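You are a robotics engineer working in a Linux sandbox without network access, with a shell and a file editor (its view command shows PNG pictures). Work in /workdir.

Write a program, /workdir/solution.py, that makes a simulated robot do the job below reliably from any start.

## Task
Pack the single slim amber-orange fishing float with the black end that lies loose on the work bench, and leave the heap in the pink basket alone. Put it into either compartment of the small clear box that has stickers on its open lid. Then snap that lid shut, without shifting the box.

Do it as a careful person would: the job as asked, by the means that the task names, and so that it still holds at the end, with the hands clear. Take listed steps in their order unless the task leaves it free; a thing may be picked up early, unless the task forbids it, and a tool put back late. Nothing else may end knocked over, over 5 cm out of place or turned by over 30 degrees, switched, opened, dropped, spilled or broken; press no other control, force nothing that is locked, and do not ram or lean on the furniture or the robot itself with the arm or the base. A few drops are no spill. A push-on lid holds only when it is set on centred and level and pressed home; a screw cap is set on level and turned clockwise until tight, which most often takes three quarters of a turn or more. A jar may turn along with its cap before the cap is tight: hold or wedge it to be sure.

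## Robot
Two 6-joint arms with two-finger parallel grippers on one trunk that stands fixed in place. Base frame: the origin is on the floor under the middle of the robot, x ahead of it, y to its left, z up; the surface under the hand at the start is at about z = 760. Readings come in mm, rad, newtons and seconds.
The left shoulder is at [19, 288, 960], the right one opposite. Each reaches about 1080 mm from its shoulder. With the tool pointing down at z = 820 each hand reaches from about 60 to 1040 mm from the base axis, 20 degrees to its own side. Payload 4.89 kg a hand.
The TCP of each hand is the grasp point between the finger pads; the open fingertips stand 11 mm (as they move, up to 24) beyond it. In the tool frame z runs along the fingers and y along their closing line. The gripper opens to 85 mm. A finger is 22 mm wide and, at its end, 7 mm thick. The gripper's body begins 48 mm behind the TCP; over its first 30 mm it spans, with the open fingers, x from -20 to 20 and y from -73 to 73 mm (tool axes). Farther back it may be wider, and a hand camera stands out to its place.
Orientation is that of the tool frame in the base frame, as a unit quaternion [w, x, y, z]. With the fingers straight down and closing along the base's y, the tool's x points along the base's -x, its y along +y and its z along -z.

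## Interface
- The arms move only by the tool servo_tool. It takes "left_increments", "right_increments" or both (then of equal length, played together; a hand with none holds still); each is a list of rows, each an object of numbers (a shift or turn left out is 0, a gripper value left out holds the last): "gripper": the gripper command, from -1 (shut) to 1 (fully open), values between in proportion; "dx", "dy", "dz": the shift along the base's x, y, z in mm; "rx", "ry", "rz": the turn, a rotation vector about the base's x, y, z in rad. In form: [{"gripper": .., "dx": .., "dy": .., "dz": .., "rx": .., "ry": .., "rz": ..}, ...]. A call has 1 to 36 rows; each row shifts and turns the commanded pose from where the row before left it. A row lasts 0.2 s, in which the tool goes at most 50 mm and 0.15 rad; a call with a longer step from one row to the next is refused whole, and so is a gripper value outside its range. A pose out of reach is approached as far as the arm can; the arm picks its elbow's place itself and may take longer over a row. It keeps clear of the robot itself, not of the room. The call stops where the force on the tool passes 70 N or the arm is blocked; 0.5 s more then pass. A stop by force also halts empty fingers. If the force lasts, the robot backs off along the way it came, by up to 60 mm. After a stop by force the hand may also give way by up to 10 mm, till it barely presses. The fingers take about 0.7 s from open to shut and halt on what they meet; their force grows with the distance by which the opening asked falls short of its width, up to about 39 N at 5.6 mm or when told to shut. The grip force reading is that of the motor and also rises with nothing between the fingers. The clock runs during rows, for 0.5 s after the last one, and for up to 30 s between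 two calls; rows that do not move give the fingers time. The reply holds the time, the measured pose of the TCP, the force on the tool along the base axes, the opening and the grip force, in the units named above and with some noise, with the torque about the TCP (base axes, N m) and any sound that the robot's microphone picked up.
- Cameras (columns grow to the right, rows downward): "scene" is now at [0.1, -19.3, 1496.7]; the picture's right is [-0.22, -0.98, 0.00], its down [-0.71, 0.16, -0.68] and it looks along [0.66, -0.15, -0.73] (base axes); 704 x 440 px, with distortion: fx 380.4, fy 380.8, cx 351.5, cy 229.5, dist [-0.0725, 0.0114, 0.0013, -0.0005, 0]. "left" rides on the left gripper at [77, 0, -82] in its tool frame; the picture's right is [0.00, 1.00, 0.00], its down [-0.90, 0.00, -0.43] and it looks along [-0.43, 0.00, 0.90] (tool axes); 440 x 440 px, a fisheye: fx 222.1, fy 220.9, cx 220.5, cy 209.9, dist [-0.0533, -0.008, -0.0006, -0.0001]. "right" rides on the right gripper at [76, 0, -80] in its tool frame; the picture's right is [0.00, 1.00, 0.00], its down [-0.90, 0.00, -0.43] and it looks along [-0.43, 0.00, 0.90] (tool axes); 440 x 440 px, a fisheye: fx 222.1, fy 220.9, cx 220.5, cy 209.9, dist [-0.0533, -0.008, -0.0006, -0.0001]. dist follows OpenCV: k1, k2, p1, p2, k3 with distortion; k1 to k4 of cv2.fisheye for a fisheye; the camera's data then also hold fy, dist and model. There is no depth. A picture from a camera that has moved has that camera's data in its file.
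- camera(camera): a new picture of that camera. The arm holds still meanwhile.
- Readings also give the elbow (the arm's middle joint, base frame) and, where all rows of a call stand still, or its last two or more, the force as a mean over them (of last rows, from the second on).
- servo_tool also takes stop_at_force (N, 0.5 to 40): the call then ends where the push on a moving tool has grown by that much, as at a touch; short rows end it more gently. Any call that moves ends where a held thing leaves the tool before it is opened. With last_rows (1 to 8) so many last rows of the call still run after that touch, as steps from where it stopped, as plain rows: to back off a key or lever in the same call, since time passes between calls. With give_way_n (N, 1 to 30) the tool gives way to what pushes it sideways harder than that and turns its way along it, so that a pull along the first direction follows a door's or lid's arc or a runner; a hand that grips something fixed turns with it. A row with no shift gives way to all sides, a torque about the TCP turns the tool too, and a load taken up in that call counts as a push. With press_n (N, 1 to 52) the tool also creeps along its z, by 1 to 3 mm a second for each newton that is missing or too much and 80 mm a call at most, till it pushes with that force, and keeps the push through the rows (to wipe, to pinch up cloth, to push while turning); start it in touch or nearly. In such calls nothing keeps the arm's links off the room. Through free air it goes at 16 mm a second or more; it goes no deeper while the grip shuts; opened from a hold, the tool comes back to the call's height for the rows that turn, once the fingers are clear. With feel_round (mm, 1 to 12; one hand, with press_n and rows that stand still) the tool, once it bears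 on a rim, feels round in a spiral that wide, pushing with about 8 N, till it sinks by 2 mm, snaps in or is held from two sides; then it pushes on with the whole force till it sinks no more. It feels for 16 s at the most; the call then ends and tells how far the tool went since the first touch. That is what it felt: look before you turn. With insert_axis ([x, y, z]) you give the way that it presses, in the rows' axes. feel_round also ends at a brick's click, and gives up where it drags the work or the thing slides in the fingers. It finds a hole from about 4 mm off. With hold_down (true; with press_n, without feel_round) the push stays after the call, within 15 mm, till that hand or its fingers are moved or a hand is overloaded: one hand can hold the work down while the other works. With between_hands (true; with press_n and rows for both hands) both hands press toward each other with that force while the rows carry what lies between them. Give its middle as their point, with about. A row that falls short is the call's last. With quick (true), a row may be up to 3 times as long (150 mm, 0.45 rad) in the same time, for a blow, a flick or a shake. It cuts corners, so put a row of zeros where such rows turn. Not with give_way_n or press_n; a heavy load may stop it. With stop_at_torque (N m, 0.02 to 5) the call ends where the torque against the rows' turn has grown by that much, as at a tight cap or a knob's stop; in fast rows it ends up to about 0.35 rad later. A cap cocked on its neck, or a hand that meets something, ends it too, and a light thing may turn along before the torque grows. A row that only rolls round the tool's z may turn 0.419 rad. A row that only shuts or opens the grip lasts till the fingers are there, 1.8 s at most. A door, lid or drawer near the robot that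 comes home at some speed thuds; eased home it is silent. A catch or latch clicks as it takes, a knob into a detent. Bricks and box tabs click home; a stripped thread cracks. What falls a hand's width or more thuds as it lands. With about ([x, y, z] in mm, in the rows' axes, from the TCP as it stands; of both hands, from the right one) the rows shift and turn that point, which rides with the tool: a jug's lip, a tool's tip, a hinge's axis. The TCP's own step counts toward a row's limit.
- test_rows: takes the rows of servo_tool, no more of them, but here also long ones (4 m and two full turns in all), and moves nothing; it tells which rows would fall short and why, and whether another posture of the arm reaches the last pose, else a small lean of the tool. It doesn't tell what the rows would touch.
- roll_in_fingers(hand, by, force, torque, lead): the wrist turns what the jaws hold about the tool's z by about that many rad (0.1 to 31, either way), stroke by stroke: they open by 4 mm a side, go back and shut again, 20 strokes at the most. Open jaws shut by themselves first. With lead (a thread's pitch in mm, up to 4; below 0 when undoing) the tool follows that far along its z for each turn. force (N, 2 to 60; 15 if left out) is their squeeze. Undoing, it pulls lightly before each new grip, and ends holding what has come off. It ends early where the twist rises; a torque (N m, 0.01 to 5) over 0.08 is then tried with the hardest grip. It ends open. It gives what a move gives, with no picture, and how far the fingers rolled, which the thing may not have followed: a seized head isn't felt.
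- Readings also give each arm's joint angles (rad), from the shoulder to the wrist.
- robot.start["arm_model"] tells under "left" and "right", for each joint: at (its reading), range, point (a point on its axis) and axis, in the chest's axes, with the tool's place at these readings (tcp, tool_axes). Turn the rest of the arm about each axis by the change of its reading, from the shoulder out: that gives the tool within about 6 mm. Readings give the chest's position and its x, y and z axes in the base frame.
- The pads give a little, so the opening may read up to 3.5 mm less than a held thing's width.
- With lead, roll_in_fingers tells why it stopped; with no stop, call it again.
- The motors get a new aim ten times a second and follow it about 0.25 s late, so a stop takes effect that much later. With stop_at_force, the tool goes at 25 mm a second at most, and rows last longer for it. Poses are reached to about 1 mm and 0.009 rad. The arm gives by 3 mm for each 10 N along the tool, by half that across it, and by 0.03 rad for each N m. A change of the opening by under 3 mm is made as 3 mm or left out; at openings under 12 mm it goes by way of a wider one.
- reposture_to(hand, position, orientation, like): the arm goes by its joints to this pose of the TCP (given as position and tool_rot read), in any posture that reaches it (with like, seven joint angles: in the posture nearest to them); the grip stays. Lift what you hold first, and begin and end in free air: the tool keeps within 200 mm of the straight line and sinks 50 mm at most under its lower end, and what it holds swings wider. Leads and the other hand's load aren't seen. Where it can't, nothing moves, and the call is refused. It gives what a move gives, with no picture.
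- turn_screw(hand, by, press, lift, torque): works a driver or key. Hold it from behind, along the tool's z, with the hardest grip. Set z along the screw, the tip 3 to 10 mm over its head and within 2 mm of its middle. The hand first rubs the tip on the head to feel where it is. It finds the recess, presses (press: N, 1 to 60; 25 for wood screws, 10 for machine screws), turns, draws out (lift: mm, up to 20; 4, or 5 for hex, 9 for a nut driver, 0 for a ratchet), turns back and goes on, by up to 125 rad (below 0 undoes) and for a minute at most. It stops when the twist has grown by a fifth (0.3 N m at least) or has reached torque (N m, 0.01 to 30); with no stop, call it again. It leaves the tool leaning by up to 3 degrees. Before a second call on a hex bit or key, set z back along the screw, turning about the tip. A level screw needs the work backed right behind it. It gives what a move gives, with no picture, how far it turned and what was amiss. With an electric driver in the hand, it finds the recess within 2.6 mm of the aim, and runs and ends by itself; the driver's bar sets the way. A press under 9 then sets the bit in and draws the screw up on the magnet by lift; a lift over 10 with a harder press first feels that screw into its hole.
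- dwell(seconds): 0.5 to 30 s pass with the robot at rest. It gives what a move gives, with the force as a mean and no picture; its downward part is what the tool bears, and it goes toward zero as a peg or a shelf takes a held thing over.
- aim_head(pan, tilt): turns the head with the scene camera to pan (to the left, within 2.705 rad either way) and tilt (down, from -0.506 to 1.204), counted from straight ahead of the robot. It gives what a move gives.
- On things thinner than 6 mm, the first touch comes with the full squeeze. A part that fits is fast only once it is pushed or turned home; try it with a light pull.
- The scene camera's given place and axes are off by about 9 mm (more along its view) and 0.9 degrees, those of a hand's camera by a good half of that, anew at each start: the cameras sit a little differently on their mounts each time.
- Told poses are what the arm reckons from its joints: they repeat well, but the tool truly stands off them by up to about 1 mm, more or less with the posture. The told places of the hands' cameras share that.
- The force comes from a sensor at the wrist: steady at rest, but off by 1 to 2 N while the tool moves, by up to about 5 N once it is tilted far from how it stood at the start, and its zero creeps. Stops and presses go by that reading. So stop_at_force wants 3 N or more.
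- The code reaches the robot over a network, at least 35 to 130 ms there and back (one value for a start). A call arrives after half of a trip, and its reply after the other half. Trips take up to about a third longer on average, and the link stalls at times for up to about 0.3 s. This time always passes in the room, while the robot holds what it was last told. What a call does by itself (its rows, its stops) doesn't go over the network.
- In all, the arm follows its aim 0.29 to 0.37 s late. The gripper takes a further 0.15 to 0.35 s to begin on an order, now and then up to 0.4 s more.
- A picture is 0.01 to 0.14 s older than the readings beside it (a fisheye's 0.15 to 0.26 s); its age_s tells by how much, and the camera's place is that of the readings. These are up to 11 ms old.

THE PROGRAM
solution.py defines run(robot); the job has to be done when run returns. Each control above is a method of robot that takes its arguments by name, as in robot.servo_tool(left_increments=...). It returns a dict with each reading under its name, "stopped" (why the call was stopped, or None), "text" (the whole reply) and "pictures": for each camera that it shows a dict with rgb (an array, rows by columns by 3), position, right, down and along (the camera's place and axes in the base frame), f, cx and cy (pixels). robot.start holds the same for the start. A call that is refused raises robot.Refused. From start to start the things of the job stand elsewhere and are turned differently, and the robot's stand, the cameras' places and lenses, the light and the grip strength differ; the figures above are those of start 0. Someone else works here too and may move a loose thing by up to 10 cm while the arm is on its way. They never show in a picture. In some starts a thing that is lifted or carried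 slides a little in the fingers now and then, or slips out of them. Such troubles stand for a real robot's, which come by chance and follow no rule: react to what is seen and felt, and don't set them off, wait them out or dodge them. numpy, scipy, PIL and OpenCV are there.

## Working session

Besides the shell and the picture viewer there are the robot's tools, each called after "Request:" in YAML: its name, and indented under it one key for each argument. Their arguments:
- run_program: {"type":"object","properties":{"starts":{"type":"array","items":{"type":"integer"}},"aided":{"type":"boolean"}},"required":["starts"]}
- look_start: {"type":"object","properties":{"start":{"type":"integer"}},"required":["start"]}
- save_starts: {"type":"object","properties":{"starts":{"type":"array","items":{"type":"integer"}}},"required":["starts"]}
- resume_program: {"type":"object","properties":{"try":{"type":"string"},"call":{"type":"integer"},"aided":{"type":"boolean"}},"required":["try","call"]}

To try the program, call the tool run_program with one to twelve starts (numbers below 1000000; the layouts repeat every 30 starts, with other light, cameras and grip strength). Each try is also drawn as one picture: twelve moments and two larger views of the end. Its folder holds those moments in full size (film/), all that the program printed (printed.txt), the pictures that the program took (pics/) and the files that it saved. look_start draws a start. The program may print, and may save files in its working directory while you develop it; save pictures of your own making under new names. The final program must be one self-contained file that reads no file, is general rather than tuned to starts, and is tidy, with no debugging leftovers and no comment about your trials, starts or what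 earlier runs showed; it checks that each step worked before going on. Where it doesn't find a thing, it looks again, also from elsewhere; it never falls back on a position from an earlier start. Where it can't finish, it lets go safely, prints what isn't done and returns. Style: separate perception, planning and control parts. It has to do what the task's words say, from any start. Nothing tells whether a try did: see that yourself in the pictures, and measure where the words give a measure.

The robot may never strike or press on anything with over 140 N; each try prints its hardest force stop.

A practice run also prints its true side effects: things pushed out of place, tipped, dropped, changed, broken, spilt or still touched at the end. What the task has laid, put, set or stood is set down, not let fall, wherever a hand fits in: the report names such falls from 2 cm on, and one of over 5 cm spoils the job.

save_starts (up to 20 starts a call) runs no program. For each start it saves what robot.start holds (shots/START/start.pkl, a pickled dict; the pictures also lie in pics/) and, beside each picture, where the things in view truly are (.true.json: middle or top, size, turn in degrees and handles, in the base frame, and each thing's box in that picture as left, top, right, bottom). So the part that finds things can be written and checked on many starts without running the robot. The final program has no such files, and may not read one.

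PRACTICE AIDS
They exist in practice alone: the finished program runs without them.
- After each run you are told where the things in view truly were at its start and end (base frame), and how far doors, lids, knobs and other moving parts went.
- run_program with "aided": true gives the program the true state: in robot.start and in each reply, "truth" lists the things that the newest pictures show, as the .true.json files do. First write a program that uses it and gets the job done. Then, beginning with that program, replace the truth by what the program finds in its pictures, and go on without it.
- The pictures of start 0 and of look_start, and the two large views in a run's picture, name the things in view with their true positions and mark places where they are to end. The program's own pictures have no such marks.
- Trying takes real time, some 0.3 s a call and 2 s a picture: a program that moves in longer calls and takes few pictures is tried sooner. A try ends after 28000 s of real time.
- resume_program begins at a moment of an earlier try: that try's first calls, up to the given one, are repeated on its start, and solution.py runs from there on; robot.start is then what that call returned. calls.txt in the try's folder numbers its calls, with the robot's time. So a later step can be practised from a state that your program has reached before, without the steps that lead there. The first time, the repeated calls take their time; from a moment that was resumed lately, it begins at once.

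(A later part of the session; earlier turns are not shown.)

View /workdir/pics/m0.png

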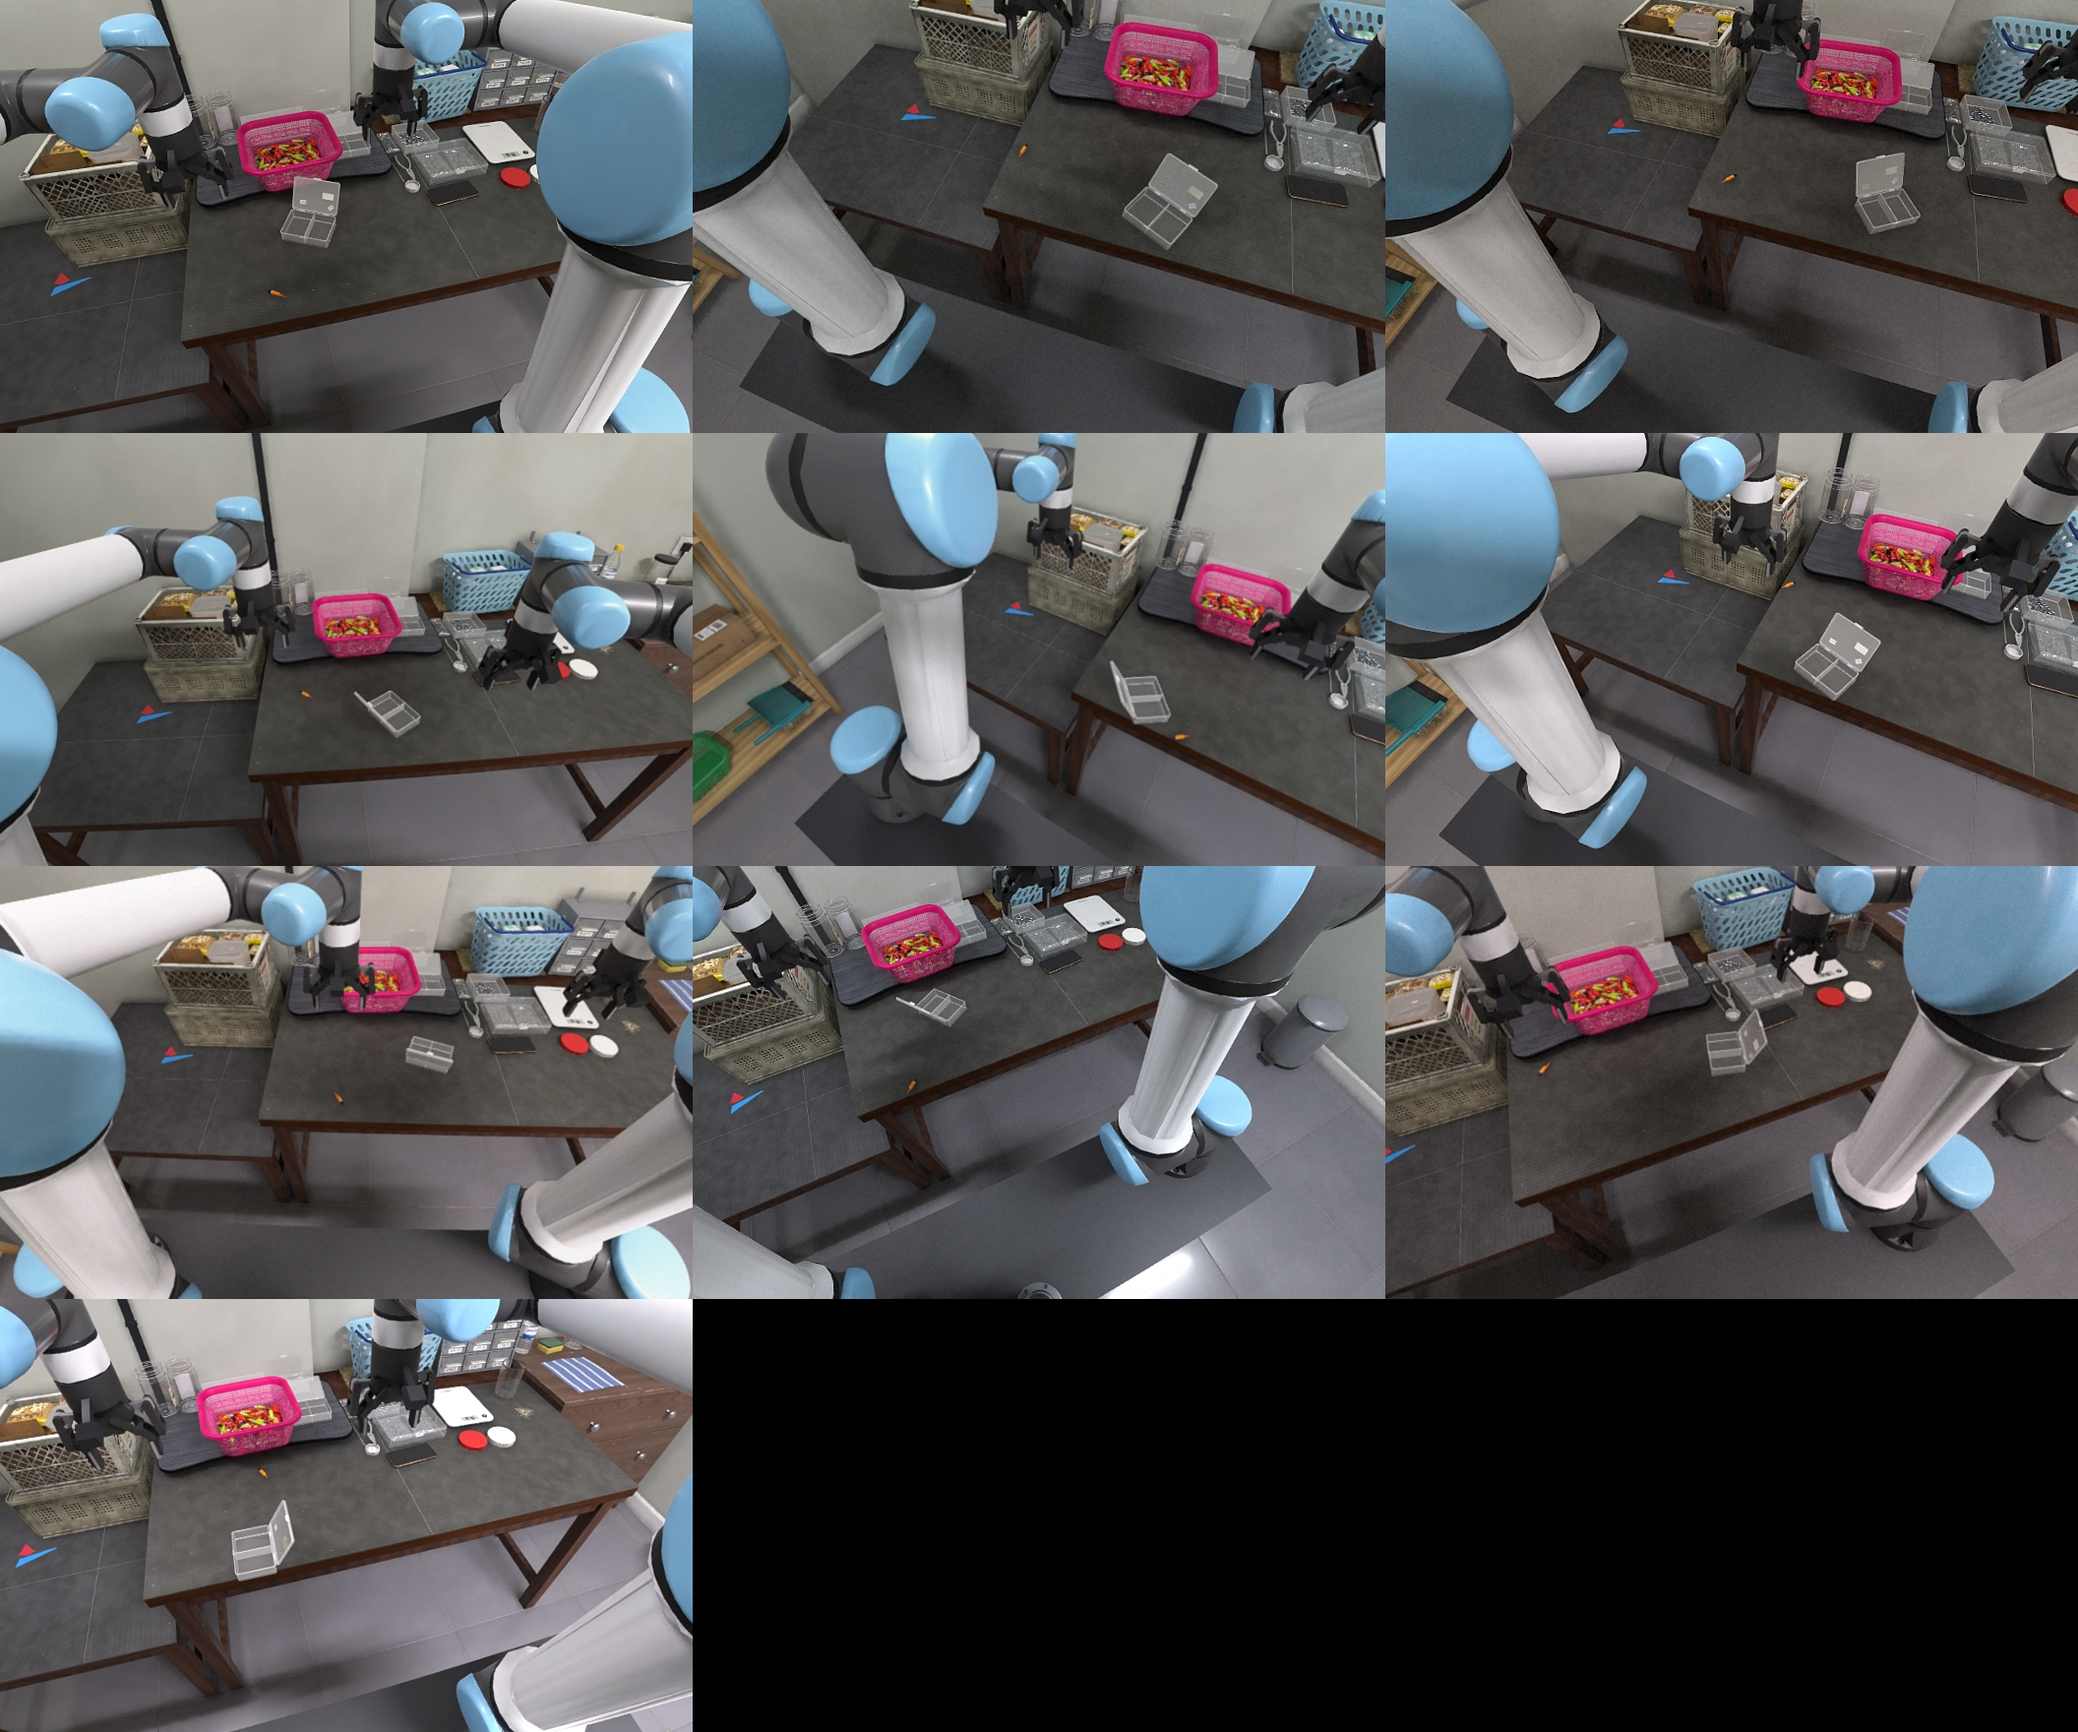

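View /workdir/pics/m1.png

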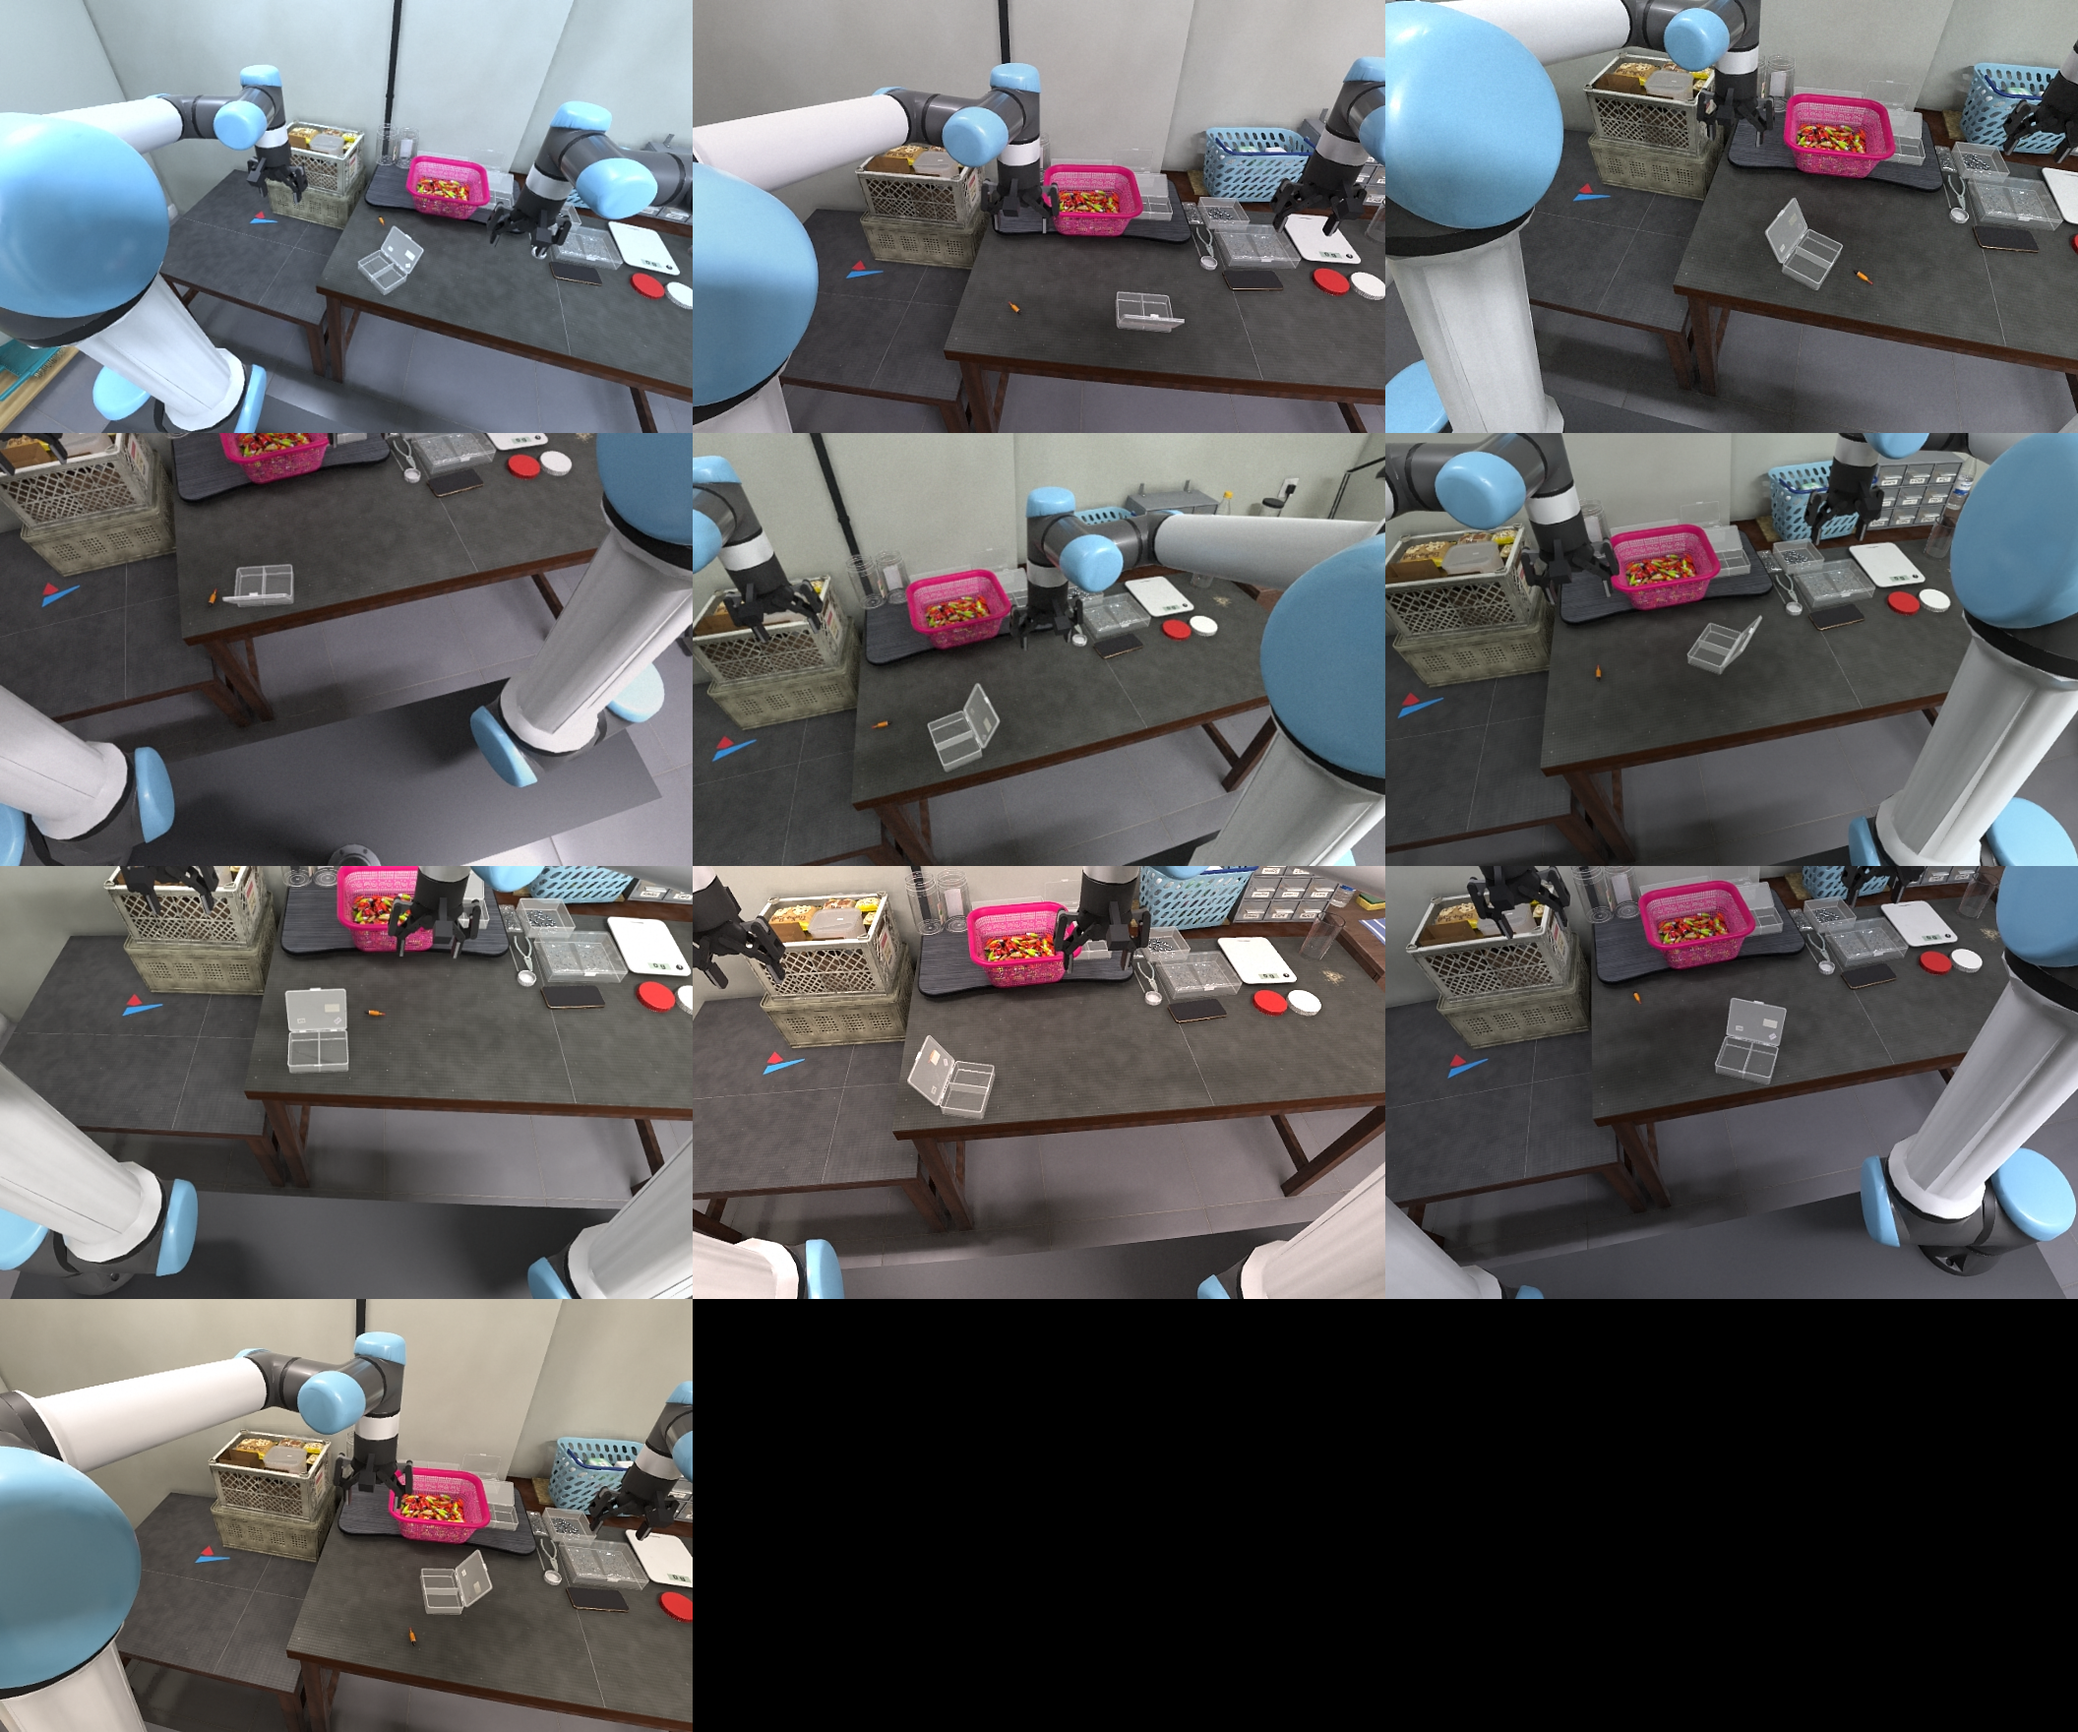

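```bash
cd /workdir; mkdir -p dev; cat > dev/base.py <<'E'
import numpy as np, cv2, pickle, time
from scipy.spatial.transform import Rotation as Rot
def rz(a): return Rot.from_rotvec([0,0,a]).as_matrix()
DOWN=np.diag([-1.,1,-1])
def down(yaw): return rz(yaw)@DOWN
def wrap(a): return (a+np.pi)%(2*np.pi)-np.pi
class Bot:
    def __init__(s,robot):
        s.r=robot; s.last=robot.start; s.shots=[]; s.truth={}; s.upd(robot.start)
    def upd(s,rep):
        if 'left_position' in rep: s.last=rep
        for t in rep.get('truth',[]) or []:
            s.truth[t['name']]=t
        return rep
    def pos(s,h): return np.array(s.last[h+'_position'],float)
    def rot(s,h):
        w,x,y,z=s.last[h+'_tool_rot']; return Rot.from_quat([x,y,z,w]).as_matrix()
    def yaw(s,h):
        R=s.rot(h); y=np.arctan2(-R[0,1],R[1,1]); q=s.last[h+'_joint angles']
        est=q[6]-q[0] if h=='left' else q[0]-q[6]
        return est+wrap(y-est)
    def rows(s,h,rows,**kw):
        for i in range(0,len(rows),36):
            rep=s.upd(s.r.servo_tool(**{h+'_increments':rows[i:i+36]},**kw))
            if rep['stopped']: print('STOP',rep['stopped']); break
        return rep
    def go(s,h,p,yaw=None,g=None,step=40,**kw):
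        p0=s.pos(h); R0=s.rot(h); y0=s.yaw(h)
        if yaw is None: yaw=y0
        n=int(max(1,np.ceil(np.linalg.norm(np.array(p)-p0)/step),np.ceil(abs(yaw-y0)/0.14)))
        rows=[];Rp=R0
        for i in range(1,n+1):
            R=down(y0+(yaw-y0)*i/n); v=Rot.from_matrix(R@Rp.T).as_rotvec(); Rp=R
            d=(np.array(p)-p0)/n
            row=dict(dx=d[0],dy=d[1],dz=d[2],rx=v[0],ry=v[1],rz=v[2])
            if g is not None: row['gripper']=g
            rows.append({k:float(x) for k,x in row.items()})
        return s.rows(h,rows,**kw)
    def grip(s,h,g): return s.rows(h,[{'gripper':float(g)}])
    def shot(s,c,tag=''):
        rep=s.upd(s.r.camera(camera=c)); p=dict(rep['pictures'][c]); p['tag']=tag; p['cam']=c; p['truth']=rep.get('truth')
        p['state']={k:v for k,v in s.last.items() if k not in('pictures','truth','text','arm_model')}
        s.shots.append(p); pickle.dump(s.shots,open('shots.pkl','wb')); return p
    def show(s,h,tag=''):
        l=s.last; print(tag,'t',l['time'],l[h+'_position'],'yaw',round(s.yaw(h),3),'F',l[h+'_contact_force'],'gap',l[h+'_finger_gap'],l[h+'_grip_force'],'q',l[h+'_joint angles'],[ (k,v) for k,v in l.items() if 'sound' in k or 'heard' in k])
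E
cat > dev/p1.py <<'E'
def run(robot):
    b=Bot(robot)
    print(type(robot.start['truth']))
    F=b.truth['amber float'];B=b.truth['labelled sorting box']
    h='left'
    fc=np.array(F['centre']);bc=np.array(B['centre']);by=np.radians(B['yaw'])
    rep=b.go('right',[450,-480,1080]); print(rep['text']); print(rep.keys())
    yawp=wrap(by+np.pi/2)
    ey=np.array([-np.sin(by),np.cos(by),0]);ex=np.array([np.cos(by),np.sin(by),0])
    for z,off in [(1000,0),(920,0),(880,-20),(830,-20)]:
        b.go(h,[*(bc+ey*off)[:2],z],yawp,g=-1); b.show(h,'box'); b.shot(h,'box')
    b.go(h,[*(bc-ey*120)[:2],830]); b.shot(h,'front')
    b.go(h,[*(bc-ey*120)[:2],930]); b.shot(h,'front')
    b.go(h,[*(bc+ey*40+ex*130)[:2],930],yawp+np.pi/2); 
    b.go(h,[*(bc+ey*40+ex*130)[:2],830],yawp+np.pi/2); b.shot(h,'side')
    b.go(h,[*(bc+ey*40+ex*130)[:2],930]); 
    fy=np.radians(F['yaw']); fy=wrap(2*fy)/2
    b.go(h,[*fc[:2],930],fy,g=-0.2); b.shot(h,'float')
    b.go(h,[*fc[:2],830],fy); b.shot(h,'float')
    b.go(h,[*fc[:2],795],fy); b.shot(h,'float'); b.show(h)
    rep=b.go(h,[*fc[:2],775],fy,step=2,stop_at_force=4); print(rep['text'])
    b.shot(h,'touch')
    b.go(h,b.pos(h)+[0,0,3]); b.show(h)
    rep=b.grip(h,-1); print(rep['text']); b.shot(h,'grip')
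    b.go(h,b.pos(h)+[0,0,100]); b.show(h); b.shot(h,'lift')
    rep=robot.camera(camera='scene'); print(rep.keys(), rep['text'])
E
cat dev/base.py dev/p1.py > solution.py
```

```text
(no output)
```

Request:
run_program:
  starts: [0]
  aided: true

```text
start 0: the program ran to its end; ended at 29 s after 31 calls; force stops 0; side effects: float amber is still touched; picture: runs/002_start0/film.png
truly, at the start (base frame, mm): amber float middle [510.0, 32.0, 765.0], turned -125.0 degrees; labelled sorting box middle [686.0, -73.0, 775.0], turned -118.0 degrees; labelled sorting box lid middle [752.0, -107.0, 827.0], turned to 120.1 degrees (shut 0.0, open 182.0); white bottle cap middle [790.0, -400.0, 766.0], turned -90.0 degrees; lime barrel float middle [909.0, -108.0, 817.0], turned 79.0 degrees; small lime float middle [917.0, -128.0, 814.0], turned 98.0 degrees; mobile phone middle [736.0, -506.0, 764.0], turned -84.0 degrees; wooden float middle [936.0, -133.0, 818.0], turned 53.0 degrees; small lime float middle [928.0, -83.0, 829.0], turned 64.0 degrees; steel rod middle [888.0, -381.0, 762.0], turned -87.0 degrees; wooden float middle [918.0, -73.0, 822.0], turned 36.0 degrees; pliers handle middle [882.0, -407.0, 765.0], turned to 0.0 degrees (shut 0.0, open 28.0); small lime float middle [956.0, -125.0, 822.0], turned 55.0 degrees; flat-nosed pliers middle [882.0, -421.0, 764.0], turned -90.0 degrees; pink basket middle [939.0, -61.0, 842.0], turned -86.0 degrees; wooden float middle [928.0, -52.0, 823.0], turned -85.0 degrees
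truly, at the end (base frame, mm): amber float middle [509.0, 32.0, 865.0], turned -125.0 degrees; labelled sorting box middle [686.0, -73.0, 775.0], turned -118.0 degrees; labelled sorting box lid middle [752.0, -107.0, 827.0], turned to 120.1 degrees (shut 0.0, open 182.0); small lime float middle [843.0, 12.0, 817.0], turned 72.0 degrees; wooden float middle [840.0, -34.0, 819.0], turned 90.0 degrees; orange float middle [841.0, -17.0, 812.0], turned 112.0 degrees; pink float middle [843.0, -8.0, 799.0], turned -93.0 degrees; orange float middle [848.0, -4.0, 812.0], turned -86.0 degrees; lime barrel float middle [849.0, -78.0, 822.0], turned -47.0 degrees; red and navy float middle [850.0, -65.0, 814.0], turned -117.0 degrees; orange float middle [853.0, -70.0, 799.0], turned -47.0 degrees; pink float middle [854.0, -42.0, 798.0], turned 125.0 degrees; large lime float middle [876.0, 2.0, 827.0], turned 6.0 degrees; wooden float middle [851.0, -102.0, 820.0], turned -63.0 degrees; orange float middle [849.0, -102.0, 807.0], turned -85.0 degrees; wooden float middle [846.0, -124.0, 821.0], turned -79.0 degrees
truly, parts that move: labelled sorting box lid turns from 0 (shut) to 182 (open) degrees: 120.1 at the start, 120.1 to 120.1 on the way, 120.1 at the end; pliers handle turns from 0 (shut) to 28 (open) degrees: 0 at the start, 0 to 0 on the way, 0 at the end
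.0 31.1 q [0.501, 0.834, 0.0, 1.192, 2.025, 1.578, 0.007] []
 t 21.9 [509.9, 32.4, 795.5] yaw 0.953 F [-0.1, -0.1, 0.0] gap 33.9 0.1 q [0.483, 0.529, 0.0, 1.873, 2.402, 1.573, 1.436] []
STOP stopped in row 9 (left hand): the force on the tool changed by as much as was asked; the commanded pose now lies on the row's line, as far along as the tool got
time: 24.4
left_position: [509.7, 32.0, 783.4]
left_tool_rot: [0.0, -0.459, 0.888, 0.0]
left_contact_force: [0.7, 0.5, 0.3]
left_torque: [-0.07, 0.09, 0.02]
left_finger_gap: 33.9
left_grip_force: 0.1
left_joint angles: [0.485, 0.55, 0.0, 1.88, 2.431, 1.571, 1.438]
left_elbow: [253.8, 310.1, 1322.1]
right_position: [450.5, -479.4, 1080.0]
right_tool_rot: [0.0, 0.0, 1.0, 0.0]
right_contact_force: [-0.4, -0.7, -1.0]
right_torque: [0.1, -0.08, -0.01]
right_finger_gap: 85.1
right_grip_force: 0.0
right_joint angles: [-0.497, -0.281, 0.0, 1.97, 1.689, 1.571, -0.497]
right_elbow: [-39.9, -358.0, 1368.1]
left joints allow a turn about the tool's z of: [4.363, -1.571]
chest position: [0.0, -0.1, 960.0]
chest axes: [[1.0, 0.0, 0.0], [0.0, 1.0, 0.0], [0.0, 0.0, 1.0]]
head pan, tilt: [-0.22, 0.822]
stopped in row 9 (left hand): the force on the tool changed by as much as was asked; the commanded pose now lies on the row's line, as far along as the tool got
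 t 25.4 [509.5, 32.3, 786.4] yaw 0.954 F [0.5, -0.3, 0.1] gap 33.9 0.0 q [0.485, 0.545, 0.0, 1.878, 2.424, 1.573, 1.438] []
time: 26.9
left_position: [509.6, 32.3, 786.5]
left_tool_rot: [0.001, -0.463, 0.886, 0.0]
left_contact_force: [0.5, -0.3, 0.3]
left_mean force: [0.45, -0.23, 0.22]
left_torque: [0.03, 0.07, 0.0]
left_finger_gap: 9.3
left_grip_force: 39.3
left_joint angles: [0.485, 0.545, 0.0, 1.878, 2.424, 1.573, 1.447]
left_elbow: [252.2, 311.0, 1322.9]
right_position: [450.5, -479.4, 1080.0]
right_tool_rot: [0.0, 0.0, 1.0, 0.0]
right_contact_force: [-0.2, -0.6, -0.7]
right_mean force: [-0.2, -0.41, -0.7]
right_torque: [0.08, -0.05, -0.01]
right_finger_gap: 85.1
right_grip_force: 0.1
right_joint angles: [-0.497, -0.281, 0.0, 1.97, 1.689, 1.571, -0.497]
right_elbow: [-39.9, -358.0, 1368.1]
left joints allow a turn about the tool's z of: [4.363, -1.571]
chest position: [0.0, -0.1, 960.0]
chest axes: [[1.0, 0.0, 0.0], [0.0, 1.0, 0.0], [0.0, 0.0, 1.0]]
head pan, tilt: [-0.22, 0.822]
 t 28.4 [509.7, 32.3, 886.0] yaw 0.963 F [0.1, 0.6, -0.4] gap 9.3 38.6 q [0.483, 0.384, 0.0, 1.801, 2.18, 1.569, 1.447] []
dict_keys(['stopped', 'text', 'taken', 'truth', 'pictures']) taken
```

```bash
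cd /workdir; ls runs runs/*; ls runs/002_start0/pics; head -c 3000 runs/002_start0/printed.txt; cat runs/002_start0/calls.txt | cut -c1-200 | head -40
```

```text
runs:
002_start0

runs/002_start0:
calls.txt
film
film.png
pics
printed.txt
shots.pkl
solution.py
000_left.json
000_left.png
000_right.json
000_right.png
000_scene.json
000_scene.png
003_left.json
003_left.png
006_left.json
006_left.png
008_left.json
008_left.png
010_left.json
010_left.png
012_left.json
012_left.png
015_left.json
015_left.png
018_left.json
018_left.png
022_left.json
022_left.png
024_left.json
024_left.png
026_left.json
026_left.png
029_left.json
029_left.png
032_left.json
032_left.png
034_left.json
034_left.png
035_scene.json
035_scene.png
<class 'list'>
time: 2.3
left_position: [546.2, 126.7, 1058.5]
left_tool_rot: [0.001, 0.001, 1.0, -0.001]
left_contact_force: [0.5, 0.3, 0.2]
left_torque: [-0.04, 0.07, 0.0]
left_finger_gap: 85.1
left_grip_force: 0.1
left_joint angles: [0.304, 0.159, 0.0, 1.616, 1.777, 1.571, 0.304]
left_elbow: [121.9, 392.9, 1380.1]
right_position: [450.3, -478.9, 1079.7]
right_tool_rot: [0.002, 0.0, 1.0, 0.001]
right_contact_force: [-0.3, -0.1, 0.0]
right_torque: [0.03, -0.03, -0.01]
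right_finger_gap: 85.1
right_grip_force: 0.1
right_joint angles: [-0.497, -0.283, 0.0, 1.972, 1.691, 1.567, -0.497]
right_elbow: [-41.0, -356.9, 1367.9]
right joints allow a turn about the tool's z of: [3.491, -2.443]
chest position: [0.0, -0.1, 960.0]
chest axes: [[1.0, -0.0001, 0.0], [0.0001, 1.0, 0.0], [0.0, 0.0, 1.0]]
head pan, tilt: [-0.22, 0.822]
dict_keys(['stopped', 'text', 'time', 'left_position', 'left_tool_rot', 'left_contact_force', 'left_torque', 'left_finger_gap', 'left_grip_force', 'left_joint angles', 'left_elbow', 'right_position', 'right_tool_rot', 'right_contact_force', 'right_torque', 'right_finger_gap', 'right_grip_force', 'right_joint angles', 'right_elbow', "right joints allow a turn about the tool's z of", 'chest position', 'chest axes', 'head pan, tilt', 'truth', 'pictures'])
box t 4.7 [686.3, -72.6, 999.2] yaw -0.485 F [-0.2, 0.3, 0.4] gap 0.0 31.4 q [0.497, 0.766, 0.0, 0.867, 1.63, 1.569, 0.012] []
box t 5.9 [686.0, -73.4, 920.4] yaw -0.493 F [0.0, -0.1, 0.3] gap 0.0 31.4 q [0.499, 0.798, 0.0, 1.018, 1.82, 1.571, 0.005] []
box t 7.1 [668.1, -63.2, 880.0] yaw -0.485 F [0.5, -0.5, 0.6] gap 0.0 31.7 q [0.497, 0.78, 0.0, 1.155, 1.936, 1.569, 0.014] []
box t 8.3 [668.6, -63.5, 830.0] yaw -0.493 F [0.1, 0.2, 0.8] gap 0.0 31.1 q [0.501, 0.834, 0.0, 1.192, 2.025, 1.578, 0.007] []
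 t 21.9 [509.9, 32.4, 795.5] yaw 0.953 F [-0.1, -0.1, 0.0] gap 33.9 0.1 q [0.483, 0.529, 0.0, 1.873, 2.402, 1.573, 1.436] []
STOP stopped in row 9 (left hand): the force on the tool changed by as much as was asked; the commanded pose now lies on the row's line, as far along as the tool got
time: 24.4
left_position: [509.7, 32.0, 783.4]
left_tool_rot: [0.0, -0.459, 0.888, 0.0]
left_contact_force: [0.7, 0.5, 0.3]
left_torque: [-0.07, 0.09, 0.02]
left_finger_gap: 33.9
left_grip_force: 0.1
left_joint angles: [0.485, 0.55, 0.0, 1.88, 2.431, 1.571, 1.438]
left_elbow: [253.8, 310.1, 1322.1]
right_position: [450.5, -479.4, 1080.0]
right_tool_rot: [0.0, 0.0, 1.0, 0.0]
right_contact_force: [-0.4, -0.7, -1.0]
right_torque: [0.1, -0.08, -0.01]
right_finger_gap: 85.1
right_grip_force: 0.0
right_joint angles: [-0.497, -0.281, 0.0, 1.97, 1.689, 1.571, -0.497]
right_elbow: [-39.9, -358.0, 1368.1]
left joints allow a turn about the tool's z of: [4.363, -1.571]
chest position: [0.0, -0.1, 960.0]
chest axes: [[1.0, 0.0, 0.0], [0.0, 1.0, 0.0], [0.0, 0.0, 1.0]]
head pan, tilt: [-0.22, 0.822]
stopped in row 9 (left hand): the force on the tool changed by as much as was asked; the commanded pose now lies on th1 2.3 s servo_tool
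2 4.7 s servo_tool
3 4.8 s camera
4 5.9 s servo_tool
5 6.0 s camera
6 7.1 s servo_tool
7 7.2 s camera
8 8.3 s servo_tool
9 8.4 s camera
10 9.8 s servo_tool
11 9.8 s camera
12 11.2 s servo_tool
13 11.2 s camera
14 14.4 s servo_tool
15 15.7 s servo_tool
16 15.8 s camera
17 17.1 s servo_tool
18 19.5 s servo_tool
19 19.6 s camera
20 20.9 s servo_tool
21 21.0 s camera
22 21.9 s servo_tool
23 22.0 s camera
24 24.4 s servo_tool
25 24.5 s camera
26 25.4 s servo_tool
27 26.9 s servo_tool
28 27.0 s camera
29 28.4 s servo_tool
30 28.4 s camera
31 28.5 s camera
```

```bash
cd /workdir; cat > mont.py <<'E'
import sys,pickle,numpy as np,cv2
def mont(ims,cols,out,scale=1):
    h=max(i.shape[0] for i in ims);w=max(i.shape[1] for i in ims)
    rows=(len(ims)+cols-1)//cols
    W=np.zeros((h*rows,w*cols,3),np.uint8)
    for k,i in enumerate(ims): W[h*(k//cols):h*(k//cols)+i.shape[0],w*(k%cols):w*(k%cols)+i.shape[1]]=i
    if scale!=1: W=cv2.resize(W,None,fx=scale,fy=scale,interpolation=cv2.INTER_CUBIC if scale>1 else cv2.INTER_AREA)
    cv2.imwrite(out,W[...,::-1])
if __name__=='__main__':
    S=pickle.load(open(sys.argv[1]+'/shots.pkl','rb'))
    idx=eval(sys.argv[2]) if sys.argv[2]!='all' else range(len(S))
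    mont([S[i]['rgb'] for i in idx],int(sys.argv[3]),'pics/v.png',float(sys.argv[4]))
E
python3 mont.py runs/002_start0 "range(1,7)" 3 1.5; cp pics/v.png pics/v1.png; python3 mont.py runs/002_start0 "range(7,13)" 3 1.0
```

```text
(no output)
```

View /workdir/pics/v1.png

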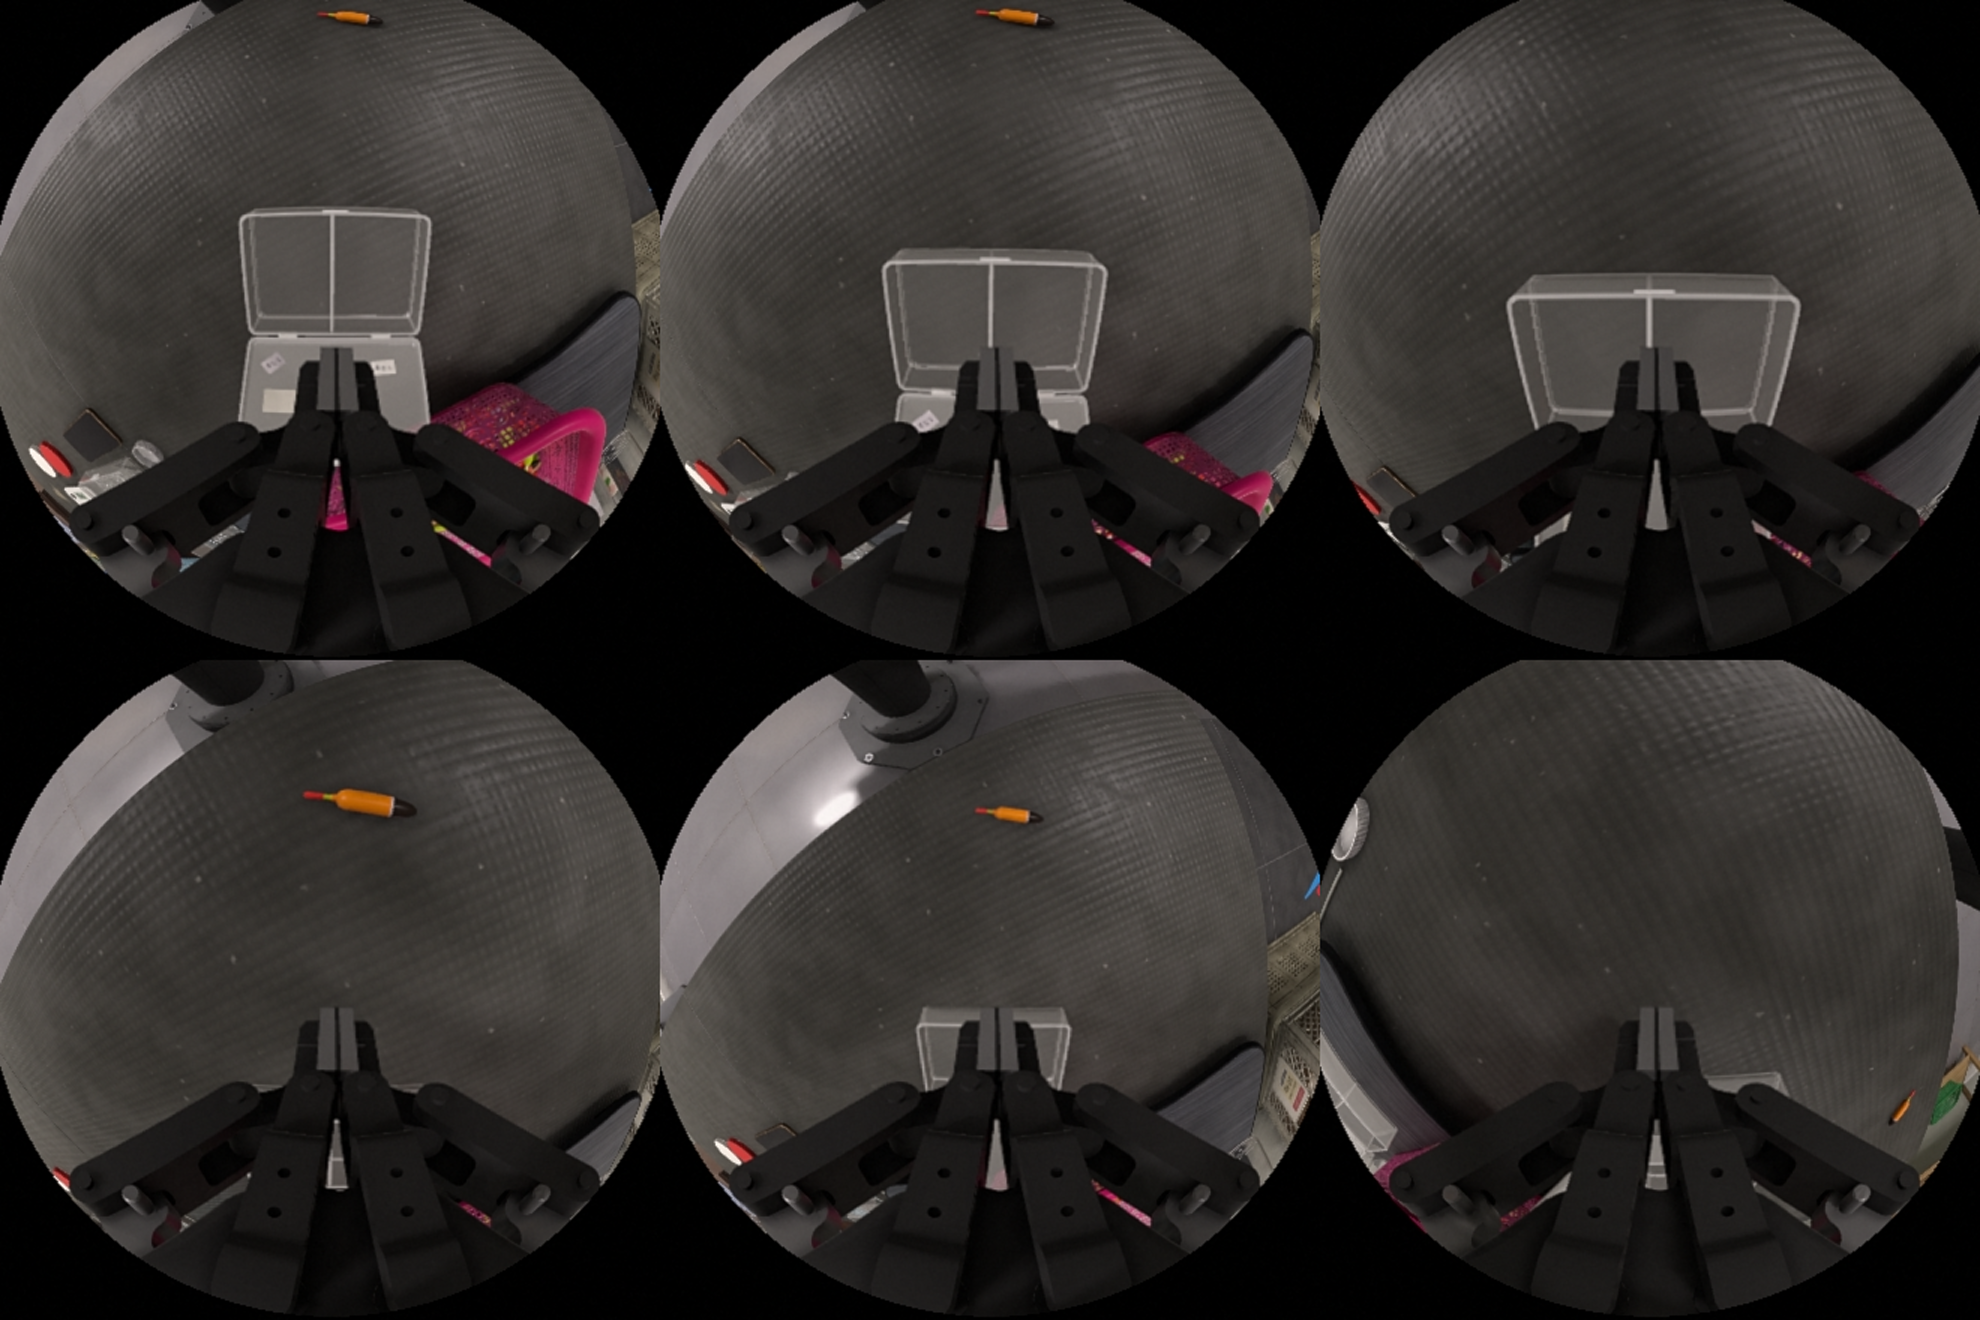

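View /workdir/pics/v.png

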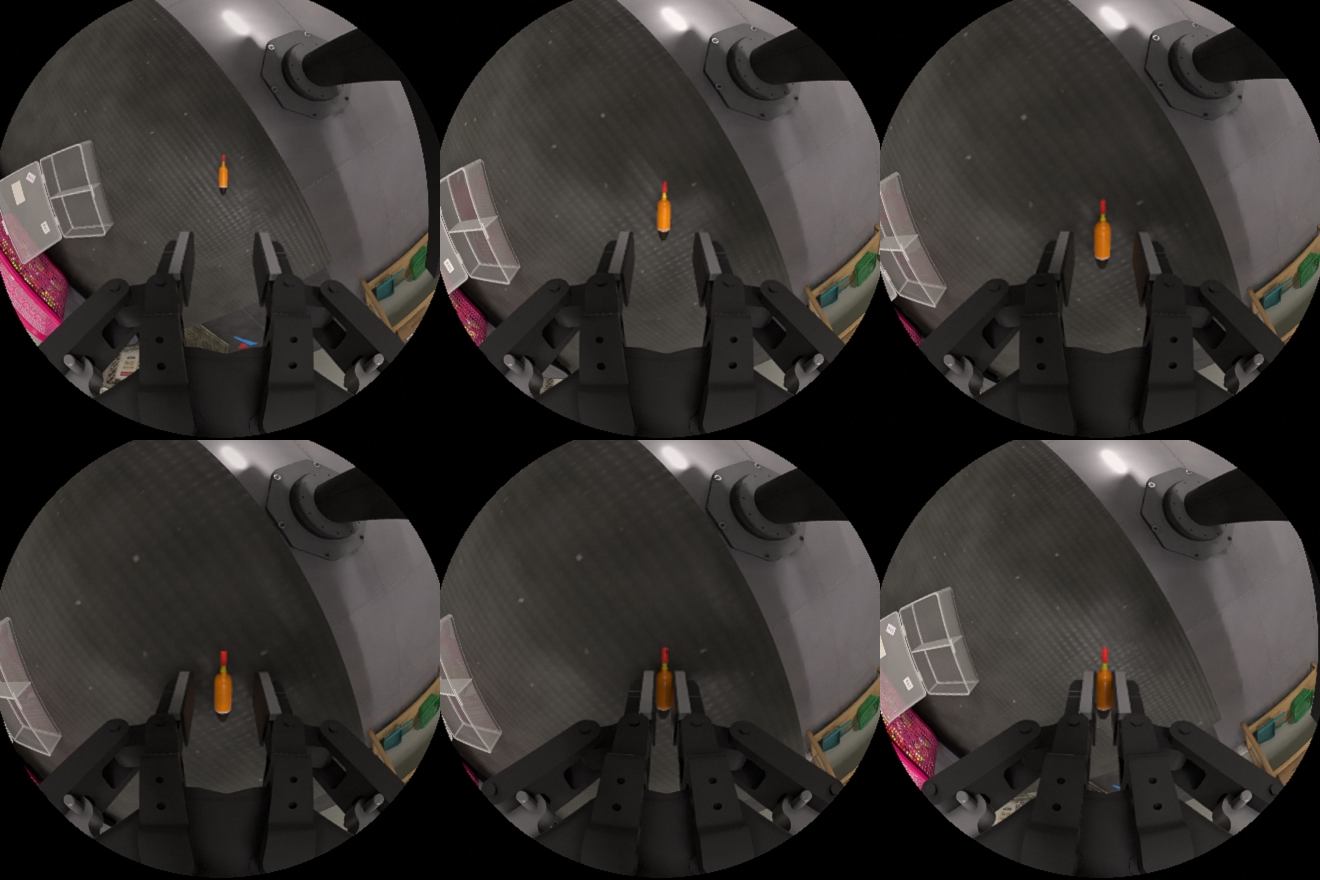

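```bash
cd /workdir; cat > dev/p2.py <<'E'
def run(robot):
    b=Bot(robot)
    F=b.truth['amber float'];B=b.truth['labelled sorting box']
    fc=np.array(F['centre']);bc=np.array(B['centre']);by=np.radians(B['yaw'])
    h='left' if fc[1]+bc[1]>-50 else 'right'
    o='right' if h=='left' else 'left'
    b.go(o,[400,-520 if o=='right' else 520,1080])
    def near(y):
        c=-0.5 if h=='left' else 0.5
        return c+wrap(y-c)
    yawp=near(by+np.pi/2)
    ey=np.array([-np.sin(by),np.cos(by),0]);ex=np.array([np.cos(by),np.sin(by),0])
    fy=np.radians(F['yaw']); fy=wrap(2*fy)/2
    b.go(h,[*fc[:2],930],fy,g=-0.2)
    b.go(h,[*fc[:2],795],fy)
    b.go(h,[*fc[:2],775],fy,step=2,stop_at_force=4); b.show(h,'touch')
    b.go(h,b.pos(h)+[0,0,2]); b.grip(h,-1); b.show(h,'grip')
    b.go(h,b.pos(h)+[0,0,130])
    c=bc+ex*31-ey*5
    b.go(h,[*c[:2],915],yawp); b.go(h,[*c[:2],830]); b.shot(h,'over')
    b.go(h,[*c[:2],795]); b.go(h,[*c[:2],775],step=2,stop_at_force=4); b.show(h,'floor')
    b.go(h,b.pos(h)+[0,0,1]); b.grip(h,-0.5); b.show(h,'open'); b.shot(h,'released')
    b.go(h,[*c[:2],920]); b.shot(h,'after')
    piv=bc+ey*46; piv[2]=790
    def T():
        l=b.truth['labelled sorting box lid'];B=b.truth['labelled sorting box']
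        print('    lid',l['now'],l['handles'],'box',B['centre'],B['yaw'],[x for x in b.last['text'].split('\n') if ':' not in x or 'sound' in x or 'hear' in x])
    def at(y,z): return piv+ey*y+[0,0,z+24]
    b.go(h,at(75,105),g=-1); b.go(h,at(75,62)); b.shot(h,'behind'); b.show(h); T()
    for y,z in [(62,62),(52,64),(40,68),(25,72),(10,74),(-5,72),(-20,67),(-35,58),(-48,46),(-58,33),(-66,20),(-70,12)]:
        b.go(h,at(y,z),step=4); b.show(h,str((y,z))); b.shot(h,'push'); T()
    for k in range(8):
        b.go(h,b.pos(h)+[0,0,-3],step=1); b.show(h,'press'); b.shot(h,'press'); T()
        if b.last[h+'_contact_force'][2]>35: break
    b.go(h,b.pos(h)+[0,0,100]); b.shot(h,'end'); T()
E
cat dev/base.py dev/p2.py > solution.py
```

```text
(no output)
```

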